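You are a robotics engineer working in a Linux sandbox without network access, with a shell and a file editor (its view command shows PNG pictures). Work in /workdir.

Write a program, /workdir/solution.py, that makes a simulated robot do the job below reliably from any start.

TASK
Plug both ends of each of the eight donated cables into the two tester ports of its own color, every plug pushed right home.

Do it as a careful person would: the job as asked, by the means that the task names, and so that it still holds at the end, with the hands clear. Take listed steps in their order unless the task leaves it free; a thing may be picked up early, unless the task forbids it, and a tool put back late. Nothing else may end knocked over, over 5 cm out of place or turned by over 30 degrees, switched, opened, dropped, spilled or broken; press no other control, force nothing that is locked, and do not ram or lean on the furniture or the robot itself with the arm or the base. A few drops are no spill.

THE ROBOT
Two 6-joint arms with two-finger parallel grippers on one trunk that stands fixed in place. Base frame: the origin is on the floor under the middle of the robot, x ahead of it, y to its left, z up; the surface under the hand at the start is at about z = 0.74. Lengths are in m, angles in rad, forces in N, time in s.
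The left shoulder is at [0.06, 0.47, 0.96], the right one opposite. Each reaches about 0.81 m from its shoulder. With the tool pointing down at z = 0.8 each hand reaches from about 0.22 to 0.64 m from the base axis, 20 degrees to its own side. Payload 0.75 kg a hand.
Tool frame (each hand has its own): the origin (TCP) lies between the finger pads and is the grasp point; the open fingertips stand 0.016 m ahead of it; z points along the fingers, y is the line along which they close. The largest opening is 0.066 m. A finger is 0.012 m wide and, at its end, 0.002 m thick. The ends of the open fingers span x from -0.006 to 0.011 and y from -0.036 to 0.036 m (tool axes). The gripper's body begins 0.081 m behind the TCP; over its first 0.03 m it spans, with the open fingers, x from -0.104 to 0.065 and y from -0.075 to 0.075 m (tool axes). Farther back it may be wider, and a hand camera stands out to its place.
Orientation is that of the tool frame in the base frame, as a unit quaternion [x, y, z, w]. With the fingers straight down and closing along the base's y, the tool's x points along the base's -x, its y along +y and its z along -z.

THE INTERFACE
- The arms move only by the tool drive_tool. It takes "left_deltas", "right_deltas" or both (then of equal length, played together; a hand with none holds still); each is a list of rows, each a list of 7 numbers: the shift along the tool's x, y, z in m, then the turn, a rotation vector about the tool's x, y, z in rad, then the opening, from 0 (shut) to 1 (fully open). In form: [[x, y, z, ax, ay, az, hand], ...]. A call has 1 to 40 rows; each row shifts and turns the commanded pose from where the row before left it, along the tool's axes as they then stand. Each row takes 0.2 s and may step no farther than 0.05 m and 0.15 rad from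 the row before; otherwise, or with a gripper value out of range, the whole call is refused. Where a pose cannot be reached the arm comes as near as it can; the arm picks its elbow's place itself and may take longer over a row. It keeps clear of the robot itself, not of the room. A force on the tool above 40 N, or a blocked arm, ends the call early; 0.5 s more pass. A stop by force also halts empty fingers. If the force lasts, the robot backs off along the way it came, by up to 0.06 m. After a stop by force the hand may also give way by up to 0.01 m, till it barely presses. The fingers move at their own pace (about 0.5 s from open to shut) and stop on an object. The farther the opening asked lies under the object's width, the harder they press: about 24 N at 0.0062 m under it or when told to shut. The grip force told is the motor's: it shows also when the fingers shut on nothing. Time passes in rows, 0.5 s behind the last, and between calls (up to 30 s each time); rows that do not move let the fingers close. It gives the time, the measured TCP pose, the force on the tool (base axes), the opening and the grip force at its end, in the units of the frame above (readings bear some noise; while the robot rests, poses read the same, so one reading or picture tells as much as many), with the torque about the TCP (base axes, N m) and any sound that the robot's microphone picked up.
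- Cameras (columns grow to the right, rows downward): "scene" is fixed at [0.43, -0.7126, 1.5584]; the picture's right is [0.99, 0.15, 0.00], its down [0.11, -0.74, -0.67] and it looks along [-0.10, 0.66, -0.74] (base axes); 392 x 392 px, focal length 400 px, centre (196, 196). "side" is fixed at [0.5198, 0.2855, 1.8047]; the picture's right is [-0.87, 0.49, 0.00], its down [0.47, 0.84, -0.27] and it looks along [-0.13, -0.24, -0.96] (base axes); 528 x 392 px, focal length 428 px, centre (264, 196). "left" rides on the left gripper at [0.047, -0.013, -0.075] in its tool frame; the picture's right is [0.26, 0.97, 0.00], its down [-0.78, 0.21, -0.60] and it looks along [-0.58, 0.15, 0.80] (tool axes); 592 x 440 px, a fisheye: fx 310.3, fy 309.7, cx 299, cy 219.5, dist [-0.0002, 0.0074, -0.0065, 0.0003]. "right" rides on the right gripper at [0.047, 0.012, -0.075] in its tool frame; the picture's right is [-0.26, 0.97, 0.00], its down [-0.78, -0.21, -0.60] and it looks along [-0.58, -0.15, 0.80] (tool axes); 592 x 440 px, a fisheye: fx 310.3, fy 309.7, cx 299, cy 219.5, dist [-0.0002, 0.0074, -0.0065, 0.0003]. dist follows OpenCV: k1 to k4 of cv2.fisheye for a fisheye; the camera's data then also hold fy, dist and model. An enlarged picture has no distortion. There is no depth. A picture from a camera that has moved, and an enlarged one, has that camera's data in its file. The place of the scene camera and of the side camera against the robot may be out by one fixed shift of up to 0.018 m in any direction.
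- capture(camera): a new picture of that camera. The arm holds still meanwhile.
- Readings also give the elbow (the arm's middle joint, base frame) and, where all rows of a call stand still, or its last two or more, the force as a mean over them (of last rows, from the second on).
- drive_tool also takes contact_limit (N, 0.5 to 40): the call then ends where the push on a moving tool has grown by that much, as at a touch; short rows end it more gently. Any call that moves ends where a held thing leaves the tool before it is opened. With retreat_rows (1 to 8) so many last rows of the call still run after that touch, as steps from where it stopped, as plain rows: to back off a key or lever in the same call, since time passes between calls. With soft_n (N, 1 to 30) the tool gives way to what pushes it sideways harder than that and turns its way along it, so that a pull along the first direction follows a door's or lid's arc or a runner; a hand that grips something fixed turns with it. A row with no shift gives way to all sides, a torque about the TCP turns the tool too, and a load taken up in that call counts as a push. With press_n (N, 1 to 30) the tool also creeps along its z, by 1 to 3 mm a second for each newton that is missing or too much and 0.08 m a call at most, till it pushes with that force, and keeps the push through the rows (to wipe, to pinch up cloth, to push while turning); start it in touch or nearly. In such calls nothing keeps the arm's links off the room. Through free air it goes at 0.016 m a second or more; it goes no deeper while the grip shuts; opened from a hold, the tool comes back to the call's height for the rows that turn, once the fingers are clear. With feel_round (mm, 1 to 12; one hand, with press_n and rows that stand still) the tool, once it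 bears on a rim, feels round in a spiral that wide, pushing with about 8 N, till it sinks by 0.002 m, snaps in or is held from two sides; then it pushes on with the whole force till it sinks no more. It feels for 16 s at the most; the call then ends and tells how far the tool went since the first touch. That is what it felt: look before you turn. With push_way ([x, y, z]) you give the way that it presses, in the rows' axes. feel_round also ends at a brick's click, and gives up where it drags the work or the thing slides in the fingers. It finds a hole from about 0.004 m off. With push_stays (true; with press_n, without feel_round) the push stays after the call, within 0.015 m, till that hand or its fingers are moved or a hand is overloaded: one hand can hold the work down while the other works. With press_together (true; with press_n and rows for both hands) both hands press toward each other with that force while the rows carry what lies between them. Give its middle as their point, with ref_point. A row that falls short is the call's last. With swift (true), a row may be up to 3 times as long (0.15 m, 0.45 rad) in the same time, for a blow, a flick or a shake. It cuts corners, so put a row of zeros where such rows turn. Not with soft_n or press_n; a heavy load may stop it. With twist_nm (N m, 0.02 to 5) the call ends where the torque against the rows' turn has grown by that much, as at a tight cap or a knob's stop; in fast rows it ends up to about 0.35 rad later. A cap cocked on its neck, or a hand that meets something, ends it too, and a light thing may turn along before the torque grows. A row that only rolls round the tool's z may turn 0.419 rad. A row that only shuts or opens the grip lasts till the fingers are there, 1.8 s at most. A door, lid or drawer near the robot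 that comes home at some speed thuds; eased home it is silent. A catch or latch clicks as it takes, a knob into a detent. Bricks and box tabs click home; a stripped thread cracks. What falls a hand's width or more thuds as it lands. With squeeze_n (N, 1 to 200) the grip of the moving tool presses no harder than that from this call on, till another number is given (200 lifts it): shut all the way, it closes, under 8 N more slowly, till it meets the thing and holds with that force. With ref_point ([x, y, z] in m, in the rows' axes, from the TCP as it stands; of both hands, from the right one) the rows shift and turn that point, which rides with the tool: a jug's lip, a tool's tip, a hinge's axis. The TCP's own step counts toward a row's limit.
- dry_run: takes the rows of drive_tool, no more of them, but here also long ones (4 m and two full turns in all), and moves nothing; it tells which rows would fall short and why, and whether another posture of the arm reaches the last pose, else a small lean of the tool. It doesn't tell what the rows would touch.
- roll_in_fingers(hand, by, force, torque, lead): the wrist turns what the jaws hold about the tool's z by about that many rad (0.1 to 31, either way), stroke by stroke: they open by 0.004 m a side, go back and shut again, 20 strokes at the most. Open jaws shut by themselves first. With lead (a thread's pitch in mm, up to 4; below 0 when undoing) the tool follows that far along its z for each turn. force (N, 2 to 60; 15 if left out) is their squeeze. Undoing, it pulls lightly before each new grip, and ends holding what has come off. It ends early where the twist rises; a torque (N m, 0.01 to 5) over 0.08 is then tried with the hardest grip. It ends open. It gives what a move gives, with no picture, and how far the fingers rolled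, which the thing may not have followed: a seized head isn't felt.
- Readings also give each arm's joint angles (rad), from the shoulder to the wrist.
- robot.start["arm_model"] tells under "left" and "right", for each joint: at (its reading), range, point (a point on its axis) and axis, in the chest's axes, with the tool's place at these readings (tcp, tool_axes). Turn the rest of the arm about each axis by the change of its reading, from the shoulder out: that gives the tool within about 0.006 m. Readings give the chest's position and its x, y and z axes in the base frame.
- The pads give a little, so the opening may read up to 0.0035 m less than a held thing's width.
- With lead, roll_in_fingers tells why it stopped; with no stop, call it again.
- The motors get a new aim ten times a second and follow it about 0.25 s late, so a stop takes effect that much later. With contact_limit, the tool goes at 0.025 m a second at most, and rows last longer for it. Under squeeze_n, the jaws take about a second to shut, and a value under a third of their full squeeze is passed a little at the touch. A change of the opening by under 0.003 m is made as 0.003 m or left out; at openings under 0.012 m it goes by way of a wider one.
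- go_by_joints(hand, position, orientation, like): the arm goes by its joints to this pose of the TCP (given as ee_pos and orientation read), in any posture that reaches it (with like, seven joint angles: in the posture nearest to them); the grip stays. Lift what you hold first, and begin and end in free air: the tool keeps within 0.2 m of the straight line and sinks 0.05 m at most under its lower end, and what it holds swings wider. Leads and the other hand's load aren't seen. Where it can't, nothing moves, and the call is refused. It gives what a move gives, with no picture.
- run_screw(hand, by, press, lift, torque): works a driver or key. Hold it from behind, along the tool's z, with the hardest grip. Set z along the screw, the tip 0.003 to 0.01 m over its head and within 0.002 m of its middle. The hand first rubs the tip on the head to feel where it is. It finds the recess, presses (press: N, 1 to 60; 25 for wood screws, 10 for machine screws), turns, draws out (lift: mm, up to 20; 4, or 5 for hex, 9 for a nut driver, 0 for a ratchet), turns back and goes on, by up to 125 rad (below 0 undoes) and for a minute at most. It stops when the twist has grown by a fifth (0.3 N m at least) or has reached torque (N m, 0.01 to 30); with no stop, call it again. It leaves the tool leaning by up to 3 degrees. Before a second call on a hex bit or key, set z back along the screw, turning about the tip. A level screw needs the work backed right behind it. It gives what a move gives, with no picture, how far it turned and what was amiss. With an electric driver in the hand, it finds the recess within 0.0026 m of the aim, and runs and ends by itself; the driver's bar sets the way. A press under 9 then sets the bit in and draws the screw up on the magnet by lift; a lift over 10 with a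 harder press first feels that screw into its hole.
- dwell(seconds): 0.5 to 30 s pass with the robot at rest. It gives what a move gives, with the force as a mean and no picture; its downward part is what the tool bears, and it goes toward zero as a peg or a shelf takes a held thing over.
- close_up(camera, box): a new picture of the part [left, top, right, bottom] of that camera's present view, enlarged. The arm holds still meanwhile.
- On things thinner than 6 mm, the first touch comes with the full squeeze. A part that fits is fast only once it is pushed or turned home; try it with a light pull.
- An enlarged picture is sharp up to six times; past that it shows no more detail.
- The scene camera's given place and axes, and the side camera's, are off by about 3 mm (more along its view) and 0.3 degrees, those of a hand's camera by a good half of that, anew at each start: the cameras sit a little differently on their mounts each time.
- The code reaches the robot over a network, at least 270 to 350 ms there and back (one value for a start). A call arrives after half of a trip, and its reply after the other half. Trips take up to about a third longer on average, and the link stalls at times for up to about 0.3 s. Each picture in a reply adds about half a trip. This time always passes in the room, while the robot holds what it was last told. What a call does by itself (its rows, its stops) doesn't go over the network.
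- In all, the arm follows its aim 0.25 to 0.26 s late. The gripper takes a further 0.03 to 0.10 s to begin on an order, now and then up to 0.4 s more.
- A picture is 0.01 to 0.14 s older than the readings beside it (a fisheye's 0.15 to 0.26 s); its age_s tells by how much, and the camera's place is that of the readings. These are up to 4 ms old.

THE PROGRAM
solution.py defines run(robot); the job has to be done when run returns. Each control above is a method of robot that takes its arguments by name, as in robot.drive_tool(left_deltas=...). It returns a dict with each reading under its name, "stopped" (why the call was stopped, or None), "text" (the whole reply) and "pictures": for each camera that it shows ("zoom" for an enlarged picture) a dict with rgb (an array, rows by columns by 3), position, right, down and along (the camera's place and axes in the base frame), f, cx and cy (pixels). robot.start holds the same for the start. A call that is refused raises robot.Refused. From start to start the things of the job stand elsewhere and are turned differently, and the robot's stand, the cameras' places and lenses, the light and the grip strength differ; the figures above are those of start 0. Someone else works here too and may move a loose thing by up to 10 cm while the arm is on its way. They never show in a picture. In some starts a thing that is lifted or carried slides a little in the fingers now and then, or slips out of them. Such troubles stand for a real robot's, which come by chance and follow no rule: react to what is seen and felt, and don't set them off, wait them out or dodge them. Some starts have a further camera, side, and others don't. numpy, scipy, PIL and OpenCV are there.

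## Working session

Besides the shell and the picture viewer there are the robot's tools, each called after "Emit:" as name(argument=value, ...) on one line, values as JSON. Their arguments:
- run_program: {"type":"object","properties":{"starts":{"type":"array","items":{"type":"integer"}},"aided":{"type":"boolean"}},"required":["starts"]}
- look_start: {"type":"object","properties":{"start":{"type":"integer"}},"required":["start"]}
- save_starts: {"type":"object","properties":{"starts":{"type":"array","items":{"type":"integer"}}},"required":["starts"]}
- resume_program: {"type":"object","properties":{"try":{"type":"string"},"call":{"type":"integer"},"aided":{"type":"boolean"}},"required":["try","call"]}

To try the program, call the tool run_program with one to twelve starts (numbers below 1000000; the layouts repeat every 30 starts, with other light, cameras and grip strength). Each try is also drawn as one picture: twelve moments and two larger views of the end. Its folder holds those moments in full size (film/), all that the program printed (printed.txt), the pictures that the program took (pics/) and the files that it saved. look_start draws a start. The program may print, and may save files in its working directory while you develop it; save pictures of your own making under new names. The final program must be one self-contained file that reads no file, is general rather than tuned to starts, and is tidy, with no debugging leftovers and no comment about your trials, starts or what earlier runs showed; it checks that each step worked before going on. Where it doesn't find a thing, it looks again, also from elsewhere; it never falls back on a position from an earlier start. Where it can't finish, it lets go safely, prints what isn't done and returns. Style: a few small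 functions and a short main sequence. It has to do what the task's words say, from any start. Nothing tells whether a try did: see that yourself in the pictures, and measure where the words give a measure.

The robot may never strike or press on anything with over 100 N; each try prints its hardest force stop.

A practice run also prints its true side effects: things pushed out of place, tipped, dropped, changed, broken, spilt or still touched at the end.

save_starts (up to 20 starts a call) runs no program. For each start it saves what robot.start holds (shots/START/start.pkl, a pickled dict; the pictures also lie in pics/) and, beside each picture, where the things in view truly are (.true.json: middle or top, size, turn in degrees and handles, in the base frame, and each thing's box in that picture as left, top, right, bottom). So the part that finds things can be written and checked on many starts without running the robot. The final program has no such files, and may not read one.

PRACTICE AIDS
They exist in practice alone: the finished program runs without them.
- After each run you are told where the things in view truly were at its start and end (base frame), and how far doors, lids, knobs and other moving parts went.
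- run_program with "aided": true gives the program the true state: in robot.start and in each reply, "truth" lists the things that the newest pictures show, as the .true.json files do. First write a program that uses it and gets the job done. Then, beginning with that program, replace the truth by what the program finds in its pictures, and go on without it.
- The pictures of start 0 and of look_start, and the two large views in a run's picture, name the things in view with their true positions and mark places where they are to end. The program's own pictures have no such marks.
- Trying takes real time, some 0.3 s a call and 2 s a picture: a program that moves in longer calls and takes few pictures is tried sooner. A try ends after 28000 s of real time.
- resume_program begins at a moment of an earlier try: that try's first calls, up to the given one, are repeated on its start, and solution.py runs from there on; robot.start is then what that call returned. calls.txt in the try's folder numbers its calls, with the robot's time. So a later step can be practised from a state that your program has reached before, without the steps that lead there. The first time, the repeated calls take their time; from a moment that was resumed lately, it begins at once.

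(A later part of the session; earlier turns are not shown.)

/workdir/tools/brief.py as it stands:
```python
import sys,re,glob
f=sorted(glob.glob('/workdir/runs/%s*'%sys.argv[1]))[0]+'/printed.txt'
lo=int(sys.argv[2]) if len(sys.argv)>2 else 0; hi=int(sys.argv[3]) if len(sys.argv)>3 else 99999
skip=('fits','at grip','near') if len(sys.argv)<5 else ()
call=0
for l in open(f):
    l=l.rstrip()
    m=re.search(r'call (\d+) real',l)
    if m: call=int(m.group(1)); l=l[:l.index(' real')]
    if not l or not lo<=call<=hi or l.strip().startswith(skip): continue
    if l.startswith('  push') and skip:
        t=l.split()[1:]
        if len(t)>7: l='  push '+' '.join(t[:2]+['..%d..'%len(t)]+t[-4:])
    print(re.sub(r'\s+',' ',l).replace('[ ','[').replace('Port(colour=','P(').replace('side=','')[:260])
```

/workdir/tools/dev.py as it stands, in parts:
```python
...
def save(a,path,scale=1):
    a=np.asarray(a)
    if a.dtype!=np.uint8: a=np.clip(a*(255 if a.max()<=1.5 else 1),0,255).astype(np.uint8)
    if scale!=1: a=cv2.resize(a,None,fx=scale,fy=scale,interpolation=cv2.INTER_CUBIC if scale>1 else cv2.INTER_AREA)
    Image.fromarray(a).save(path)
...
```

Emit:
run_program(starts=[35,36,37,39,42,44,51,54,56,57,52,49])

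```text
start 35: the program ran to its end; ended at 1760 s after 1085 calls; force stops 0; side effects: none; picture: runs/030_start35/film.png
truly, at the start (base frame, m): red cable middle [0.398, 0.251, 0.75]; red plug middle [0.497, 0.227, 0.745], turned -115.0 degrees; red plug middle [0.472, 0.189, 0.745], turned -115.0 degrees; blue cable middle [0.326, 0.213, 0.744]; blue plug middle [0.387, 0.291, 0.747], turned -51.0 degrees; blue plug middle [0.418, 0.259, 0.747], turned -53.0 degrees; yellow cable middle [0.36, 0.154, 0.744]; yellow plug middle [0.459, 0.131, 0.746], turned -112.0 degrees; yellow plug middle [0.438, 0.099, 0.746], turned -111.0 degrees; green cable middle [0.393, -0.094, 0.743]; green plug middle [0.49, -0.1, 0.746], turned -106.0 degrees; green plug middle [0.483, -0.145, 0.746], turned -106.0 degrees; orange cable middle [0.323, 0.026, 0.743]; orange plug middle [0.433, 0.042, 0.747], turned -93.0 degrees; orange plug middle [0.425, -0.002, 0.747], turned -93.0 degrees; white cable middle [0.319, -0.174, 0.744]
truly, at the end (base frame, m): red cable middle [0.435, 0.295, 0.78]; red plug middle [0.53, 0.317, 0.792], turned -90.0 degrees; red plug middle [0.529, 0.272, 0.792], turned -90.0 degrees; blue cable middle [0.443, 0.18, 0.775]; blue plug middle [0.532, 0.227, 0.792], turned -90.0 degrees; blue plug middle [0.532, 0.182, 0.792], turned -90.0 degrees; yellow cable middle [0.443, 0.125, 0.777]; yellow plug middle [0.533, 0.092, 0.792], turned -91.0 degrees; yellow plug middle [0.533, 0.137, 0.792], turned -90.0 degrees; green cable middle [0.435, 0.029, 0.771]; green plug middle [0.53, 0.048, 0.792], turned -93.0 degrees; green plug middle [0.53, 0.002, 0.792], turned -90.0 degrees; orange cable middle [0.437, -0.064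, 0.773]; orange plug middle [0.541, -0.043, 0.792], turned -90.0 degrees; orange plug middle [0.541, -0.088, 0.792], turned -90.0 degrees; white cable middle [0.44, -0.147, 0.77]

start 36: the program ran to its end; ended at 4538 s after 2246 calls; force stops 1, the hardest at 40 N; side effects: none; picture: runs/030_start36/film.png
truly, at the start (base frame, m): red cable middle [0.329, 0.136, 0.744]; red plug middle [0.423, 0.173, 0.745], turned -74.0 degrees; red plug middle [0.428, 0.128, 0.745], turned -74.0 degrees; blue cable middle [0.25, 0.178, 0.743]; blue plug middle [0.345, 0.201, 0.747], turned -90.0 degrees; blue plug middle [0.352, 0.156, 0.747], turned -90.0 degrees; yellow cable middle [0.314, 0.061, 0.743]; yellow plug middle [0.413, 0.083, 0.746], turned -90.0 degrees; yellow plug middle [0.408, 0.038, 0.746], turned -90.0 degrees; green cable middle [0.343, -0.157, 0.744]; green plug middle [0.439, -0.134, 0.746], turned -89.0 degrees; green plug middle [0.443, -0.178, 0.746], turned -90.0 degrees; orange cable middle [0.295, -0.012, 0.743]; orange plug middle [0.406, 0.003, 0.747], turned -94.0 degrees; orange plug middle [0.397, -0.042, 0.747], turned -94.0 degrees; white cable middle [0.289, -0.206, 0.743]
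truly, at the end (base frame, m): red cable middle [0.386, 0.252, 0.773]; red plug middle [0.48, 0.267, 0.792], turned -90.0 degrees; red plug middle [0.479, 0.222, 0.792], turned -90.0 degrees; blue cable middle [0.387, 0.158, 0.774]; blue plug middle [0.482, 0.177, 0.792], turned -90.0 degrees; blue plug middle [0.482, 0.132, 0.792], turned -90.0 degrees; yellow cable middle [0.388, 0.064, 0.775]; yellow plug middle [0.482, 0.088, 0.792], turned -90.0 degrees; yellow plug middle [0.483, 0.043, 0.792], turned -91.0 degrees; green cable middle [0.387, -0.023, 0.766]; green plug middle [0.48, -0.003, 0.791], turned -89.0 degrees; green plug middle [0.48, -0.048, 0.791], turned -88.0 degrees; orange cable middle [0.431, -0.142, 0.775]; orange plug middle [0.491, -0.092, 0.792], turned -90.0 degrees; orange plug middle [0.35, -0.149, 0.748], turned -42.0 degrees; white cable middle [0.43, -0.242, 0.758]

start 37: the program ran to its end; ended at 1675 s after 1032 calls; force stops 1, the hardest at 44 N; side effects: none; picture: runs/030_start37/film.png
truly, at the start (base frame, m): red cable middle [0.336, 0.214, 0.743]; red plug middle [0.439, 0.222, 0.745], turned -98.0 degrees; red plug middle [0.426, 0.178, 0.745], turned -98.0 degrees; blue cable middle [0.352, 0.286, 0.743]; blue plug middle [0.447, 0.306, 0.747], turned -91.0 degrees; blue plug middle [0.453, 0.261, 0.747], turned -91.0 degrees; yellow cable middle [0.403, 0.147, 0.743]; yellow plug middle [0.5, 0.181, 0.746], turned -91.0 degrees; yellow plug middle [0.493, 0.136, 0.746], turned -91.0 degrees; green cable middle [0.395, -0.06, 0.743]; green plug middle [0.492, -0.061, 0.746], turned -104.0 degrees; green plug middle [0.487, -0.106, 0.746], turned -104.0 degrees; orange cable middle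 [0.358, 0.02, 0.743]; orange plug middle [0.468, 0.037, 0.747], turned -92.0 degrees; orange plug middle [0.46, -0.007, 0.747], turned -92.0 degrees; white cable middle [0.313, -0.17, 0.744]
truly, at the end (base frame, m): red cable middle [0.435, 0.293, 0.769]; red plug middle [0.53, 0.318, 0.792], turned -90.0 degrees; red plug middle [0.528, 0.272, 0.791], turned -90.0 degrees; blue cable middle [0.437, 0.209, 0.772]; blue plug middle [0.532, 0.227, 0.792], turned -90.0 degrees; blue plug middle [0.531, 0.182, 0.792], turned -90.0 degrees; yellow cable middle [0.442, 0.097, 0.775]; yellow plug middle [0.532, 0.138, 0.792], turned -90.0 degrees; yellow plug middle [0.533, 0.093, 0.792], turned -90.0 degrees; green cable middle [0.435, 0.028, 0.771]; green plug middle [0.53, 0.048, 0.791], turned -91.0 degrees; green plug middle [0.53, 0.003, 0.792], turned -90.0 degrees; orange cable middle [0.437, -0.066, 0.773]; orange plug middle [0.541, -0.042, 0.792], turned -90.0 degrees; orange plug middle [0.54, -0.087, 0.792], turned -90.0 degrees; white cable middle [0.439, -0.153, 0.774]

start 39: the program ran to its end; ended at 2235 s after 1291 calls; force stops 0; side effects: none; picture: runs/030_start39/film.png
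truly, at the start (base frame, m): red cable middle [0.35, 0.209, 0.743]; red plug middle [0.43, 0.277, 0.745], turned -59.0 degrees; red plug middle [0.433, 0.249, 0.745], turned -51.0 degrees; blue cable middle [0.418, 0.46, 0.743]; blue plug middle [0.511, 0.431, 0.747], turned -121.0 degrees; blue plug middle [0.493, 0.389, 0.747], turned -121.0 degrees; yellow cable middle [0.359, 0.154, 0.752]; yellow plug middle [0.463, 0.16, 0.748], turned 103.0 degrees; yellow plug middle [0.44, 0.146, 0.746], turned 68.0 degrees; green cable middle [0.351, -0.017, 0.745]; green plug middle [0.447, 0.011, 0.746], turned -87.0 degrees; green plug middle [0.448, -0.024, 0.746], turned -82.0 degrees; orange cable middle [0.341, 0.044, 0.745]; orange plug middle [0.425, 0.109, 0.747], turned -68.0 degrees; orange plug middle [0.451, 0.065, 0.747], turned -69.0 degrees; white cable middle [0.37, -0.077, 0.744]
truly, at the end (base frame, m): red cable middle [0.435, 0.342, 0.77]; red plug middle [0.53, 0.368, 0.791], turned -90.0 degrees; red plug middle [0.529, 0.323, 0.792], turned -90.0 degrees; blue cable middle [0.437, 0.261, 0.771]; blue plug middle [0.531, 0.278, 0.792], turned -91.0 degrees; blue plug middle [0.532, 0.233, 0.792], turned -90.0 degrees; yellow cable middle [0.441, 0.171, 0.785]; yellow plug middle [0.532, 0.188, 0.792], turned 90.0 degrees; yellow plug middle [0.533, 0.143, 0.791], turned 88.0 degrees; green cable middle [0.435, 0.075, 0.771]; green plug middle [0.53, 0.098, 0.792], turned -90.0 degrees; green plug middle [0.529, 0.052, 0.791], turned -88.0 degrees; orange cable middle [0.437, -0.014, 0.773]; orange plug middle [0.54, 0.008, 0.792], turned -90.0 degrees; orange plug middle [0.541, -0.037, 0.792], turned -90.0 degrees; white cable middle [0.511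, -0.132, 0.77]

start 42: the program ran to its end; ended at 2039 s after 1232 calls; force stops 0; side effects: none; picture: runs/030_start42/film.png
truly, at the start (base frame, m): red cable middle [0.3, 0.134, 0.744]; red plug middle [0.363, 0.21, 0.745], turned -56.0 degrees; red plug middle [0.385, 0.184, 0.745], turned -49.0 degrees; blue cable middle [0.327, 0.382, 0.743]; blue plug middle [0.421, 0.356, 0.747], turned -119.0 degrees; blue plug middle [0.404, 0.313, 0.747], turned -119.0 degrees; yellow cable middle [0.322, 0.125, 0.746]; yellow plug middle [0.421, 0.14, 0.747], turned -90.0 degrees; yellow plug middle [0.417, 0.096, 0.746], turned -96.0 degrees; green cable middle [0.321, -0.082, 0.743]; green plug middle [0.408, -0.051, 0.746], turned -73.0 degrees; green plug middle [0.427, -0.093, 0.746], turned -73.0 degrees; orange cable middle [0.328, 0.03, 0.743]; orange plug middle [0.439, 0.045, 0.747], turned -93.0 degrees; orange plug middle [0.43, 0.001, 0.747], turned -93.0 degrees; white cable middle [0.254, -0.129, 0.744]
truly, at the end (base frame, m): red cable middle [0.398, 0.255, 0.77]; red plug middle [0.48, 0.317, 0.791], turned -87.0 degrees; red plug middle [0.478, 0.271, 0.791], turned -86.0 degrees; blue cable middle [0.386, 0.211, 0.777]; blue plug middle [0.482, 0.228, 0.792], turned -91.0 degrees; blue plug middle [0.482, 0.182, 0.792], turned -89.0 degrees; yellow cable middle [0.413, 0.157, 0.775]; yellow plug middle [0.483, 0.092, 0.792], turned -88.0 degrees; yellow plug middle [0.483, 0.137, 0.792], turned -90.0 degrees; green cable middle [0.388, 0.043, 0.773]; green plug middle [0.48, 0.048, 0.792], turned -90.0 degrees; green plug middle [0.48, 0.002, 0.792], turned -90.0 degrees; orange cable middle [0.387, -0.066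, 0.774]; orange plug middle [0.491, -0.042, 0.792], turned -90.0 degrees; orange plug middle [0.491, -0.087, 0.792], turned -90.0 degrees; white cable middle [0.39, -0.147, 0.771]

start 44: the program ran to its end; ended at 1992 s after 1175 calls; force stops 0; side effects: none; picture: runs/030_start44/film.png
truly, at the start (base frame, m): red cable middle [0.269, 0.193, 0.743]; red plug middle [0.372, 0.179, 0.745], turned -110.0 degrees; red plug middle [0.35, 0.139, 0.745], turned -110.0 degrees; blue cable middle [0.25, 0.299, 0.743]; blue plug middle [0.344, 0.272, 0.747], turned -119.0 degrees; blue plug middle [0.327, 0.229, 0.747], turned -119.0 degrees; yellow cable middle [0.349, 0.119, 0.743]; yellow plug middle [0.446, 0.153, 0.746], turned -107.0 degrees; yellow plug middle [0.427, 0.112, 0.746], turned -107.0 degrees; green cable middle [0.326, -0.115, 0.745]; green plug middle [0.424, -0.089, 0.746], turned -90.0 degrees; green plug middle [0.423, -0.133, 0.746], turned -86.0 degrees; orange cable middle [0.308, -0.005, 0.743]; orange plug middle [0.419, 0.005, 0.747], turned -96.0 degrees; orange plug middle [0.408, -0.039, 0.747], turned -96.0 degrees; white cable middle [0.348, -0.178, 0.744]
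truly, at the end (base frame, m): red cable middle [0.386, 0.242, 0.769]; red plug middle [0.48, 0.268, 0.792], turned -90.0 degrees; red plug middle [0.479, 0.223, 0.791], turned -90.0 degrees; blue cable middle [0.386, 0.158, 0.773]; blue plug middle [0.481, 0.178, 0.792], turned -91.0 degrees; blue plug middle [0.482, 0.133, 0.792], turned -90.0 degrees; yellow cable middle [0.404, 0.025, 0.784]; yellow plug middle [0.482, 0.088, 0.792], turned -90.0 degrees; yellow plug middle [0.483, 0.043, 0.792], turned -90.0 degrees; green cable middle [0.385, -0.025, 0.771]; green plug middle [0.48, -0.003, 0.791], turned -89.0 degrees; green plug middle [0.48, -0.047, 0.792], turned -90.0 degrees; orange cable middle [0.387, -0.115, 0.773]; orange plug middle [0.491, -0.092, 0.792], turned -90.0 degrees; orange plug middle [0.491, -0.137, 0.792], turned -90.0 degrees; white cable middle [0.476, -0.082, 0.779]

start 51: the program ran to its end; ended at 1821 s after 1097 calls; force stops 0; side effects: white cable a is still touched; picture: runs/030_start51/film.png
truly, at the start (base frame, m): red cable middle [0.358, 0.288, 0.743]; red plug middle [0.46, 0.269, 0.745], turned -112.0 degrees; red plug middle [0.436, 0.23, 0.745], turned -112.0 degrees; blue cable middle [0.363, 0.396, 0.743]; blue plug middle [0.46, 0.4, 0.747], turned -101.0 degrees; blue plug middle [0.458, 0.355, 0.747], turned -101.0 degrees; yellow cable middle [0.385, 0.179, 0.743]; yellow plug middle [0.486, 0.19, 0.746], turned -92.0 degrees; yellow plug middle [0.477, 0.16, 0.746], turned -89.0 degrees; green cable middle [0.372, -0.016, 0.743]; green plug middle [0.466, 0.011, 0.746], turned -88.0 degrees; green plug middle [0.474, -0.034, 0.746], turned -88.0 degrees; orange cable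 middle [0.355, 0.117, 0.743]; orange plug middle [0.462, 0.096, 0.747], turned -113.0 degrees; orange plug middle [0.446, 0.061, 0.747], turned -110.0 degrees; white cable middle [0.374, -0.132, 0.743]
truly, at the end (base frame, m): red cable middle [0.435, 0.343, 0.77]; red plug middle [0.53, 0.367, 0.792], turned -90.0 degrees; red plug middle [0.529, 0.322, 0.791], turned -90.0 degrees; blue cable middle [0.437, 0.259, 0.771]; blue plug middle [0.532, 0.278, 0.792], turned -91.0 degrees; blue plug middle [0.532, 0.233, 0.792], turned -90.0 degrees; yellow cable middle [0.438, 0.163, 0.774]; yellow plug middle [0.532, 0.188, 0.792], turned -90.0 degrees; yellow plug middle [0.533, 0.142, 0.792], turned -90.0 degrees; green cable middle [0.434, 0.078, 0.772]; green plug middle [0.529, 0.098, 0.792], turned -90.0 degrees; green plug middle [0.529, 0.053, 0.792], turned -91.0 degrees; orange cable middle [0.437, -0.014, 0.772]; orange plug middle [0.541, 0.008, 0.792], turned -90.0 degrees; orange plug middle [0.541, -0.037, 0.792], turned -90.0 degrees; white cable middle [0.177, -0.045, 0.085]

start 54: the program ran to its end; ended at 2256 s after 1319 calls; force stops 2, the hardest at 40 N; side effects: none; picture: runs/030_start54/film.png
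truly, at the start (base frame, m): red cable middle [0.259, 0.16, 0.743]; red plug middle [0.362, 0.154, 0.745], turned -105.0 degrees; red plug middle [0.343, 0.112, 0.745], turned -105.0 degrees; blue cable middle [0.346, 0.229, 0.743]; blue plug middle [0.442, 0.244, 0.747], turned -94.0 degrees; blue plug middle [0.445, 0.198, 0.747], turned -94.0 degrees; yellow cable middle [0.348, 0.079, 0.743]; yellow plug middle [0.449, 0.098, 0.746], turned -94.0 degrees; yellow plug middle [0.439, 0.054, 0.746], turned -94.0 degrees; green cable middle [0.349, -0.141, 0.745]; green plug middle [0.429, -0.086, 0.746], turned -71.0 degrees; green plug middle [0.452, -0.126, 0.746], turned -70.0 degrees; orange cable middle [0.308, -0.038, 0.743]; orange plug middle [0.412, 0.003, 0.747], turned -80.0 degrees; orange plug middle [0.414, -0.042, 0.747], turned -80.0 degrees; white cable middle [0.329, -0.194, 0.743]
truly, at the end (base frame, m): red cable middle [0.323, 0.203, 0.761]; red plug middle [0.48, 0.267, 0.792], turned -90.0 degrees; red plug middle [0.168, 0.149, 0.725], turned 46.0 degrees; blue cable middle [0.394, 0.178, 0.77]; blue plug middle [0.482, 0.177, 0.792], turned -90.0 degrees; blue plug middle [0.482, 0.132, 0.792], turned -90.0 degrees; yellow cable middle [0.389, 0.058, 0.774]; yellow plug middle [0.482, 0.087, 0.792], turned -90.0 degrees; yellow plug middle [0.483, 0.043, 0.792], turned -90.0 degrees; green cable middle [0.386, -0.023, 0.771]; green plug middle [0.48, -0.003, 0.792], turned -90.0 degrees; green plug middle [0.48, -0.048, 0.792], turned -90.0 degrees; orange cable middle [0.387, -0.117, 0.773]; orange plug middle [0.49, -0.093, 0.792], turned -90.0 degrees; orange plug middle [0.491, -0.138, 0.792], turned -90.0 degrees; white cable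 middle [0.388, -0.203, 0.775]

start 56: the program ran to its end; ended at 1941 s after 1172 calls; force stops 0; side effects: none; picture: runs/030_start56/film.png
truly, at the start (base frame, m): red cable middle [0.404, 0.231, 0.743]; red plug middle [0.494, 0.282, 0.745], turned -73.0 degrees; red plug middle [0.501, 0.237, 0.745], turned -73.0 degrees; blue cable middle [0.378, 0.392, 0.743]; blue plug middle [0.474, 0.413, 0.747], turned -91.0 degrees; blue plug middle [0.479, 0.368, 0.747], turned -91.0 degrees; yellow cable middle [0.354, 0.162, 0.743]; yellow plug middle [0.454, 0.183, 0.746], turned -90.0 degrees; yellow plug middle [0.448, 0.138, 0.746], turned -90.0 degrees; green cable middle [0.335, -0.051, 0.744]; green plug middle [0.408, 0.012, 0.746], turned -63.0 degrees; green plug middle [0.437, -0.024, 0.746], turned -64.0 degrees; orange cable middle [0.371, 0.092, 0.743]; orange plug middle [0.482, 0.106, 0.747], turned -94.0 degrees; orange plug middle [0.473, 0.061, 0.747], turned -94.0 degrees; white cable middle [0.326, -0.085, 0.744]
truly, at the end (base frame, m): red cable middle [0.435, 0.342, 0.77]; red plug middle [0.53, 0.367, 0.792], turned -90.0 degrees; red plug middle [0.529, 0.322, 0.791], turned -90.0 degrees; blue cable middle [0.437, 0.26, 0.771]; blue plug middle [0.532, 0.277, 0.792], turned -90.0 degrees; blue plug middle [0.532, 0.232, 0.791], turned -90.0 degrees; yellow cable middle [0.438, 0.166, 0.775]; yellow plug middle [0.532, 0.188, 0.792], turned -90.0 degrees; yellow plug middle [0.533, 0.143, 0.792], turned -90.0 degrees; green cable middle [0.435, 0.067, 0.772]; green plug middle [0.53, 0.097, 0.791], turned -88.0 degrees; green plug middle [0.53, 0.052, 0.791], turned -90.0 degrees; orange cable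 middle [0.437, -0.017, 0.773]; orange plug middle [0.54, 0.008, 0.792], turned -91.0 degrees; orange plug middle [0.541, -0.038, 0.792], turned -90.0 degrees; white cable middle [0.414, -0.013, 0.749]

start 57: the program ran to its end; ended at 2784 s after 1663 calls; force stops 4, the hardest at 48 N; side effects: none; picture: runs/030_start57/film.png
truly, at the start (base frame, m): red cable middle [0.252, 0.085, 0.743]; red plug middle [0.322, 0.161, 0.745], turned -55.0 degrees; red plug middle [0.342, 0.12, 0.745], turned -55.0 degrees; blue cable middle [0.274, 0.282, 0.743]; blue plug middle [0.371, 0.269, 0.747], turned -111.0 degrees; blue plug middle [0.361, 0.225, 0.747], turned -111.0 degrees; yellow cable middle [0.326, 0.104, 0.745]; yellow plug middle [0.423, 0.125, 0.746], turned -89.0 degrees; yellow plug middle [0.418, 0.079, 0.746], turned -89.0 degrees; green cable middle [0.338, -0.125, 0.743]; green plug middle [0.431, -0.094, 0.746], turned -86.0 degrees; green plug middle [0.44, -0.139, 0.746], turned -86.0 degrees; orange cable middle [0.324, -0.017, 0.743]; orange plug middle [0.435, -0.009, 0.747], turned -97.0 degrees; orange plug middle [0.423, -0.053, 0.747], turned -97.0 degrees; white cable middle [0.263, -0.193, 0.744]
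truly, at the end (base frame, m): red cable middle [0.385, 0.243, 0.771]; red plug middle [0.48, 0.267, 0.792], turned -90.0 degrees; red plug middle [0.479, 0.223, 0.791], turned -90.0 degrees; blue cable middle [0.387, 0.158, 0.772]; blue plug middle [0.481, 0.178, 0.792], turned -90.0 degrees; blue plug middle [0.482, 0.132, 0.792], turned -90.0 degrees; yellow cable middle [0.389, 0.069, 0.779]; yellow plug middle [0.483, 0.088, 0.792], turned -90.0 degrees; yellow plug middle [0.482, 0.043, 0.792], turned -90.0 degrees; green cable middle [0.385, -0.023, 0.772]; green plug middle [0.48, -0.003, 0.792], turned -90.0 degrees; green plug middle [0.479, -0.048, 0.792], turned -90.0 degrees; orange cable middle [0.387, -0.117, 0.773]; orange plug middle [0.49, -0.092, 0.792], turned -90.0 degrees; orange plug middle [0.491, -0.138, 0.792], turned -90.0 degrees; white cable middle [0.426, -0.255, 0.787]

start 52: the program ran to its end; ended at 1902 s after 1157 calls; force stops 0; side effects: none; picture: runs/030_start52/film.png
truly, at the start (base frame, m): red cable middle [0.255, 0.153, 0.743]; red plug middle [0.351, 0.191, 0.745], turned -80.0 degrees; red plug middle [0.352, 0.146, 0.745], turned -80.0 degrees; blue cable middle [0.33, 0.227, 0.743]; blue plug middle [0.424, 0.243, 0.747], turned -89.0 degrees; blue plug middle [0.431, 0.198, 0.747], turned -89.0 degrees; yellow cable middle [0.278, 0.072, 0.743]; yellow plug middle [0.374, 0.105, 0.746], turned -84.0 degrees; yellow plug middle [0.373, 0.059, 0.746], turned -84.0 degrees; green cable middle [0.262, -0.124, 0.744]; green plug middle [0.358, -0.088, 0.746], turned -82.0 degrees; green plug middle [0.362, -0.139, 0.746], turned -81.0 degrees; orange cable middle [0.311, -0.024,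 0.743]; orange plug middle [0.418, 0.008, 0.747], turned -85.0 degrees; orange plug middle [0.416, -0.038, 0.747], turned -85.0 degrees; white cable middle [0.268, -0.172, 0.744]
truly, at the end (base frame, m): red cable middle [0.386, 0.242, 0.769]; red plug middle [0.48, 0.268, 0.791], turned -90.0 degrees; red plug middle [0.479, 0.223, 0.791], turned -90.0 degrees; blue cable middle [0.388, 0.168, 0.772]; blue plug middle [0.482, 0.178, 0.792], turned -90.0 degrees; blue plug middle [0.481, 0.133, 0.792], turned -90.0 degrees; yellow cable middle [0.388, 0.062, 0.775]; yellow plug middle [0.483, 0.088, 0.792], turned -90.0 degrees; yellow plug middle [0.482, 0.043, 0.792], turned -90.0 degrees; green cable middle [0.398, -0.059, 0.769]; green plug middle [0.48, -0.003, 0.792], turned -89.0 degrees; green plug middle [0.48, -0.048, 0.792], turned -88.0 degrees; orange cable middle [0.386, -0.11, 0.776]; orange plug middle [0.491, -0.092, 0.792], turned -90.0 degrees; orange plug middle [0.49, -0.137, 0.792], turned -90.0 degrees; white cable middle [0.416, -0.158, 0.778]

start 49: the program ran to its end; ended at 1650 s after 983 calls; force stops 0; side effects: none; picture: runs/030_start49/film.png
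truly, at the start (base frame, m): red cable middle [0.355, 0.244, 0.743]; red plug middle [0.456, 0.267, 0.745], turned -90.0 degrees; red plug middle [0.45, 0.222, 0.745], turned -90.0 degrees; blue cable middle [0.397, 0.343, 0.743]; blue plug middle [0.461, 0.416, 0.747], turned -54.0 degrees; blue plug middle [0.492, 0.383, 0.747], turned -54.0 degrees; yellow cable middle [0.343, 0.158, 0.743]; yellow plug middle [0.441, 0.184, 0.746], turned -87.0 degrees; yellow plug middle [0.438, 0.139, 0.746], turned -87.0 degrees; green cable middle [0.393, -0.05, 0.743]; green plug middle [0.474, 0.005, 0.746], turned -69.0 degrees; green plug middle [0.494, -0.035, 0.746], turned -69.0 degrees; orange cable middle [0.374, 0.063, 0.743]; orange plug middle [0.48, 0.097, 0.747], turned -83.0 degrees; orange plug middle [0.479, 0.052, 0.747], turned -83.0 degrees; white cable middle [0.329, -0.095, 0.744]
truly, at the end (base frame, m): red cable middle [0.436, 0.343, 0.769]; red plug middle [0.53, 0.367, 0.792], turned -90.0 degrees; red plug middle [0.529, 0.322, 0.791], turned -90.0 degrees; blue cable middle [0.437, 0.259, 0.773]; blue plug middle [0.532, 0.278, 0.792], turned -91.0 degrees; blue plug middle [0.532, 0.232, 0.792], turned -90.0 degrees; yellow cable middle [0.438, 0.164, 0.774]; yellow plug middle [0.532, 0.188, 0.792], turned -90.0 degrees; yellow plug middle [0.533, 0.142, 0.791], turned -89.0 degrees; green cable middle [0.436, 0.076, 0.771]; green plug middle [0.53, 0.097, 0.792], turned -90.0 degrees; green plug middle [0.53, 0.052, 0.792], turned -90.0 degrees; orange cable middle [0.437, -0.016, 0.772]; orange plug middle [0.541, 0.008, 0.792], turned -90.0 degrees; orange plug middle [0.54, -0.038, 0.792], turned -90.0 degrees; white cable middle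 [0.438, -0.103, 0.775]
```

```bash
cd /workdir && python3 tools/sum.py 030 | cut -c1-520
```

```text
start35 real 2500 ['cpu 66'] {'clear': 5, 'moves': 11, 'insert': 18, 'snap': 16, 'spread': 3, 'press': 2} OK
      
start36 real 5447 ['cpu 234'] {'clear': 16, 'moves': 94, 'insert': 15, 'snap': 14, 'spread': 6} NOT DONE orange-r white-r
      red@92:the fingers met something; yel@332:mirage; ora@502:the fingers missed the plug x3; ora@710:the plug can't be found; whi@740:the plug doesn't show in the finge; whi@851:the fingers missed the plug; whi@900:the plug is out of reach; whi@910:the fingers missed the plug x5; whi@2064:the arm fell short x2; whi@2093:the fingers missed the plug
start37 real 2330 ['cpu 66'] {'clear': 8, 'moves': 12, 'insert': 16, 'snap': 15, 'spread': 4, 'press': 2} OK
      
start39 real 3094 ['cpu 98'] {'clear': 9, 'moves': 22, 'insert': 20, 'snap': 16, 'spread': 6} OK
      ora@456:the fingers missed the plug; whi@711:the fingers missed the plug; whi@725:the arm fell short x3; pur@764:the fingers missed the plug; whi@1052:the plug has swung in the fingers x2; whi@1122:the fingers missed the plug x2
start42 real 2883 ['cpu 91'] {'clear': 7, 'moves': 17, 'insert': 17, 'snap': 15, 'spread': 7, 'press': 4} OK
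      whi@926:the plug doesn't show in the finge
start44 real 2797 ['cpu 93'] {'clear': 9, 'moves': 14, 'insert': 14, 'snap': 13, 'spread': 4, 'press': 1} NOT DONE white-l white-r
      whi@709:the plug can't be found x12
start49 real 2252 ['cpu 66'] {'clear': 8, 'moves': 13, 'insert': 16, 'snap': 16, 'spread': 3, 'press': 1} OK
      red@77:the fingers met something
start51 real 3826 ['cpu 84'] {'clear': 6, 'moves': 11, 'insert': 14, 'snap': 14, 'spread': 4} NOT DONE white-l white-r
      whi@607:the plug can't be found x12
start52 real 2767 ['cpu 79'] {'clear': 7, 'moves': 17, 'insert': 17, 'snap': 15, 'spread': 7, 'press': 2} OK
      ora@570:stopped in row 16 (right hand): th; whi@725:the plug doesn't show in the finge
start54 real 2938 ['cpu 107'] {'clear': 10, 'moves': 16, 'insert': 16, 'snap': 14, 'spread': 5, 'press': 2} NOT DONE red-r
      red@106:the fingers met something; red@139:the plug can't be found x3; gre@419:mirage; red@1136:the plug can't be found x8
start56 real 2643 ['cpu 89'] {'clear': 5, 'moves': 10, 'insert': 15, 'snap': 14, 'spread': 4, 'press': 5} NOT DONE white-l white-r
      whi@739:the plug is out of reach x12
start57 real 3842 ['cpu 169'] {'clear': 15, 'moves': 29, 'insert': 21, 'snap': 16, 'spread': 7, 'press': 1} NOT DONE pink-l
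      yel@283:the fingers met something; whi@826:the plug can't be found x4; pin@1114:the plug is out of reach x3; pin@1141:mirage x3; pin@1171:stopped in row 15 (right hand): th; whi@1250:the fingers don't hold the plug by; whi@1269:the fingers missed the plug; pin@1333:mirage x6; pin@1396:the plug can't be found x2; pin@1423:stopped in row 11 (right hand): th; pin@1500:mirage x5; pin@1541:the fingers missed the plug x2; pin@1635:the plug is out of reach x3
Counter({"the plug can't be found": 42, 'the plug is out of reach': 19, 'the fingers missed the plug': 18, 'mirage': 16, 'the arm fell short': 5, 'the fingers met something': 4, "the plug doesn't show in the f": 3, 'the plug has swung in the fing': 2, 'stopped in row 16 (right hand)': 1, 'stopped in row 15 (right hand)': 1, "the fingers don't hold the plu": 1, 'stopped in row 11 (right hand)': 1})
```

```bash
cd /workdir && sed -i 's/^save(grid(ims,cols),.v\/a.png.)/save(grid(ims,cols),"v\/a.png",float(sys.argv[6]) if len(sys.argv)>6 else 0.7)/' tools/maps.py && python3 tools/brief.py 030_start51 340 620 | grep -v "measure\|width\|push\|port" | cut -c1-200; python3 tools/maps.py 030_start51 340-620 -280 150 5
```

```text
yellow t=537 call 345
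green t=539 call 348
 survey 4 gre(-74 -19 0) gre(-67 -64 0) ora(-214 5 -22) ora(-199 121 15) whi(-68 -148 15) whi(-92 -109 15)
 inspect video [-77.9 -18.4 5.9 -0. -0. 2.1] share 0.96
 insert P(3, 1) left effort 31 tilt 45 roll 0
green t=632 call 404
 survey 4 gre(-59 -63 -45) ora(-206 54 7) ora(-198 121 15) whi(-68 -148 15) whi(-91 -108 22)
 inspect video [-61.1 -61.4 5.9 -0. -0. -44.9] share 0.95
 insert P(3, -1) left effort 35 tilt 40 roll 0
green t=707 call 448
orange t=709 call 451
 survey 2 ora(-205 54 7) ora(-196 122 15) whi(-90 -108 15) whi(-68 -148 15) pin(-88 -240 29) pin(-109 -196 37)
 spread
 inspect large jack [-207.6 54.6 7.4 0. -0. 4.3] share 0.93
 to [-205. -100. 0.] left tilt 40 skew 0
orange t=748 call 468
 missed by 8 469
 survey 2 ora(-200 -98 -22) ora(-217 82 45) whi(-90 -108 15) whi(-69 -149 15) pin(-88 -240 29) pin(-107 -195 37)
 inspect large jack [-221.7 80.3 7.4 0. -0. 46.1] share 0.93
 insert P(4, 1) left effort 37 tilt 29 roll -24
orange t=841 call 521
 survey 2 ora(-170 -122 -59) whi(-90 -108 15) whi(-67 -148 15) pin(-88 -240 29) pin(-108 -196 37)
 clear white
 inspect USB-C [-93.7 -106.1 5.1 0. -0. 21.1] share 0.94
 to [-225. -80. 0.] right tilt 22 skew 0
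orange t=875 call 537
 survey 2 ora(-210 -116 -112) whi(-214 -78 29) whi(-157 -143 15) pin(-86 -240 29) pin(-108 -195 37)
 inspect large jack [-213.7 -115. 7.4 0. -0. -109.8] share 0.94
 to [-135. -70. 0.] right tilt 14 skew 22
orange t=908 call 552
 survey 2 ora(-123 -108 -52) pin(-88 -240 29) pin(-107 -195 37)
 inspect large jack [-125. -106.8 7.4 0. -0. -55.6] share 0.94
 insert P(4, -1) right effort 36 tilt 35 roll 12
orange t=988 call 604
white t=990 call 607
 survey 6 pur(-96 -332 -22) pin(-87 -240 29) pin(-105 -198 29)
 SETBACK the plug can't be found
8
```

View /workdir/v/a.png

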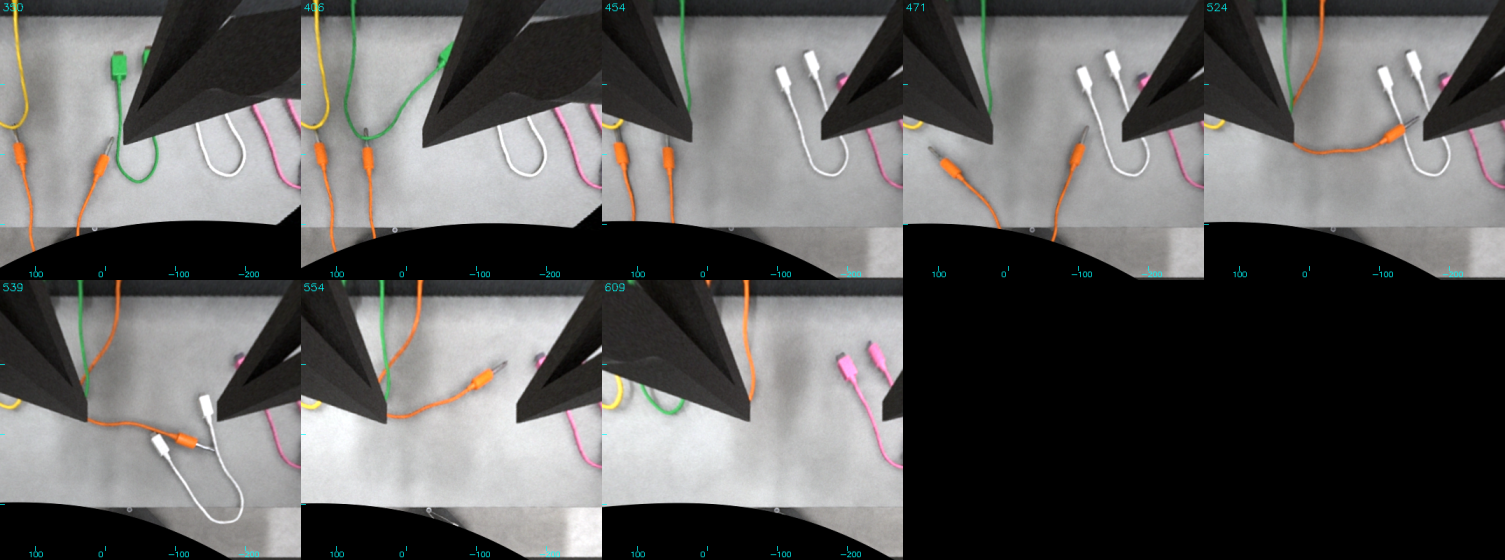

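```bash
cd /workdir && python3 tools/brief.py 030_start44 330 712 | grep -v "measure\|width\|push\|port\|inspect" | cut -c1-170; python3 tools/maps.py 030_start44 330-712 -230 230 5 0.65
```

```text
yellow t=605 call 354
 askew [-3. 1.1 0.5 -0.1 0.8 -2.2] [11. -0. 0.] share 0.19
yellow t=642 call 376
 survey 2 yel(-150 55 -112) gre(-72 -20 -7) gre(-70 -61 7) ora(-92 29 0) ora(-81 75 -7)
 insert P(2, -1) left effort 32 tilt 20 roll -24
yellow t=719 call 419
green t=721 call 422
 survey 2 gre(-67 -20 0) gre(-69 -65 0) ora(-87 27 -7) ora(-61 95 7) whi(-52 -118 -22)
 clear orange
 to [-215. 30. 0.] right tilt 14 skew 0
green t=755 call 438
 survey 2 gre(-69 -63 0) gre(-67 -20 0) ora(-172 81 -7) ora(-205 28 -7) whi(-54 -118 -22)
 clear orange
 to [-215. 80. 0.] left tilt 14 skew 0
green t=787 call 454
 survey 2 gre(-69 -63 0) gre(-67 -20 0) ora(-210 80 0) ora(-208 28 -7) whi(-54 -118 -22)
 insert P(3, 1) right effort 37 tilt 45 roll 0
green t=872 call 503
 survey 2 gre(-44 -70 -29) ora(-209 80 0) ora(-206 28 -7) whi(-47 -107 -45)
 missed by 9 508
 insert P(3, -1) right effort 31 tilt 45 roll 0
green t=942 call 547
orange t=944 call 550
 survey 2 ora(-210 80 0) ora(-211 38 7) whi(-94 -101 -59) whi(-63 -76 -59) pin(-36 -216 -29)
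 clear white
 to [-195. -100. 0.] right tilt 22 skew 45
orange t=977 call 565
 missed by 9 566
 survey 2 ora(-210 37 0) ora(-210 80 0) whi(-111 -125 -75) whi(-187 -117 -75) pin(-37 -216 -22)
 spread
 missed by 9 570
 to [-225. -80. 0.] right tilt 7 skew 0
orange t=1004 call 580
 survey 2 ora(-219 -73 -15) ora(-212 73 29) whi(-109 -130 -75) whi(-177 -140 -75) pin(-38 -215 -22)
 insert P(4, 1) right effort 31 tilt 14 roll 12
orange t=1123 call 651
 survey 2 ora(-169 -130 -82) whi(-46 -103 -157) whi(-30 -123 -89) pin(-36 -216 -29)
 insert P(4, -1) right effort 28 tilt 29 roll 0
orange t=1212 call 706
white t=1214 call 709
 survey 6 pur(-106 -271 7) pur(-105 -317 7) pin(-42 -215 0) pin(-35 -260 0)
 SETBACK the plug can't be found
10
```

View /workdir/v/a.png

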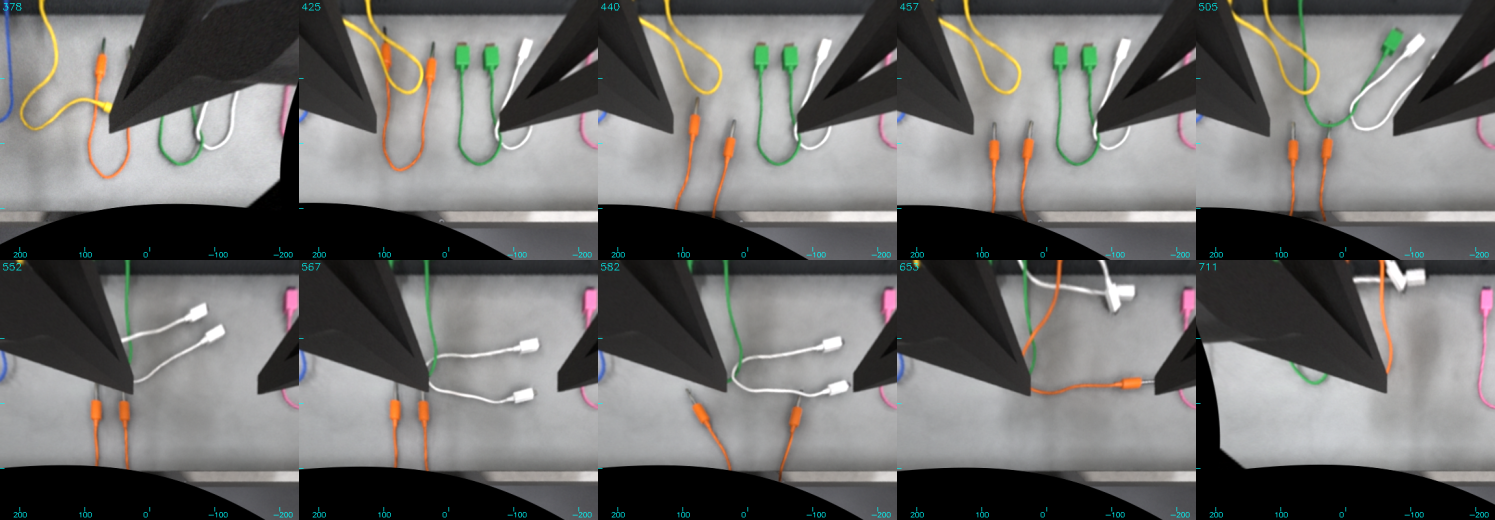

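```bash
cd /workdir && python3 tools/brief.py 030_start54 20 140 | grep -v "measure\|push\|port" | cut -c1-170; python3 tools/maps.py 030_start54 22-142 20 420 7 0.55; cp v/a.png /tmp/1.png; python3 tools/brief.py 030_start56 420 745 | grep -v "measure\|width\|push\|port\|inspect" | cut -c1-170; python3 tools/maps.py 030_start56 420-742 -220 180 7 0.55; python3 -c "
from PIL import Image
a,b=Image.open('/tmp/1.png'),Image.open('v/a.png'); c=Image.new('RGB',(max(a.width,b.width),a.height+b.height)); c.paste(a,(0,0)); c.paste(b,(0,a.height)); c.save('v/a.png')"
```

```text
red t=38 call 22
 survey 2 red(-131 223 -15) red(-150 182 -15) blu(-49 314 0) blu(-46 269 -7) yel(-75 125 -7) yel(-37 168 -15)
 clear blue
 inspect network [-52.1 268.9 6.9 -0. 0. -4.4] share 0.94
 to [-205. 260. 0.] left tilt 14 skew 0
 width 13.9 of 15.0 along -2.0 gaps [12. 12.]
red t=71 call 38
 survey 2 red(-131 223 -15) red(-148 182 -15) blu(-188 257 -37) blu(-137 319 -29) yel(-39 167 -15) yel(-72 125 -7)
 clear blue
 inspect network [-138.3 319.2 6.9 -0. 0. -29. ] share 0.94
 to [-215. 330. 0.] left tilt 0 skew 0
 width 13.9 of 15.0 along -2.0 gaps [12. 12.]
red t=102 call 54
 survey 2 red(-131 223 -15) red(-149 182 -15) blu(-195 260 -7) blu(-208 329 0) yel(-73 125 -7) yel(-37 168 -15)
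 inspect USB-A [-132.4 224.1 5.4 0. 0. -15.5] share 0.94
 insert P(0, 1) left effort 26 tilt 20 roll 0
 width 15.8 of 17.0 along -2.0 gaps [12. 12.]
red t=159 call 91
 survey 2 red(-129 184 -59) blu(-189 361 22) blu(-167 348 29) yel(-40 167 -15) yel(-73 125 -7)
 clear blue
 inspect network [-191.8 357.9 6.9 -0. 0. 16.8] share 0.83
 to [-225. 370. 0.] left tilt -10 skew 0
 width 13.2 of 15.0 along -21.0 gaps [12. 12.]
red t=189 call 106
 survey 2 red(-130 183 -59) blu(-209 384 29) blu(-168 347 22) yel(-38 167 -15) yel(-78 126 -7)
 clear blue
 missed by 8 111
 inspect network [-171.1 347. 6.9 -0. 0. 28.9] share 0.65
 to [-225. 340. 0.] left tilt 0 skew 0
 SETBACK the fingers met something
red t=216 call 120
 survey 2 red(-129 184 -59) blu(-207 386 29) blu(-166 341 29) yel(-74 124 -7)
 clear blue
 inspect network [-168. 340.5 6.9 -0. 0. 27.6] share 0.95
 to [-225. 340. 0.] left tilt -10 skew 0
 width 13.9 of 15.0 along -21.0 gaps [1.5 12. ]
red t=253 call 139
 survey 6 blu(-203 396 0) blu(-219 343 0) yel(-52 124 -7) yel(-42 168 0)
 SETBACK the plug can't be found
7
green t=743 call 461
 survey 4 gre(-61 -72 -29) ora(-211 70 0) ora(-208 26 -7) whi(-108 -97 -59) whi(-156 -147 -67)
 insert P(3, -1) left effort 35 tilt 45 roll 0
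green t=817 call 503
orange t=819 call 506
 survey 2 ora(-210 30 0) ora(-211 70 0) whi(-153 -134 -82) whi(-90 -107 -82) pin(-139 -211 0)
 spread
 to [-215. -100. 0.] right tilt 40 skew 0
orange t=853 call 522
 survey 2 ora(-213 60 37) ora(-210 -97 -15) whi(-153 -132 -82) whi(-90 -106 -82) pin(-139 -211 0)
 insert P(4, 1) left effort 38 tilt 45 roll -24
orange t=952 call 580
 askew [-6.8 0.6 0.4 0.1 1.5 -2.1] [23.1 -1. -0.7] share 0.20
orange t=1007 call 608
 missed by 8 610
 askew [-2.3 0.5 -0.2 -0. -1. -1.2] [27.7 -0.4 0.6] share 0.25
orange t=1062 call 635
 askew [-1.3 0.3 -0. 0. -0.5 -1.5] [28.7 -0.8 0.3] share 0.23
orange t=1115 call 662
 survey 2 ora(-177 -139 -89) whi(-153 -132 -82) whi(-76 -106 -67) pin(-140 -211 0)
 insert P(4, -1) right effort 35 tilt 25 roll 24
orange t=1221 call 721
white t=1223 call 724
 survey 2 whi(-131 -118 -75) whi(-37 -82 -29) pin(-129 -253 7) pin(-140 -209 0)
 spread
 to [-135. -170. 0.] right tilt 0 skew 0
white t=1255 call 739
 survey 2 whi(-102 -139 -37) whi(-36 -90 -37) pin(-129 -253 7) pin(-138 -209 0)
 SETBACK the plug is out of reach
6
```

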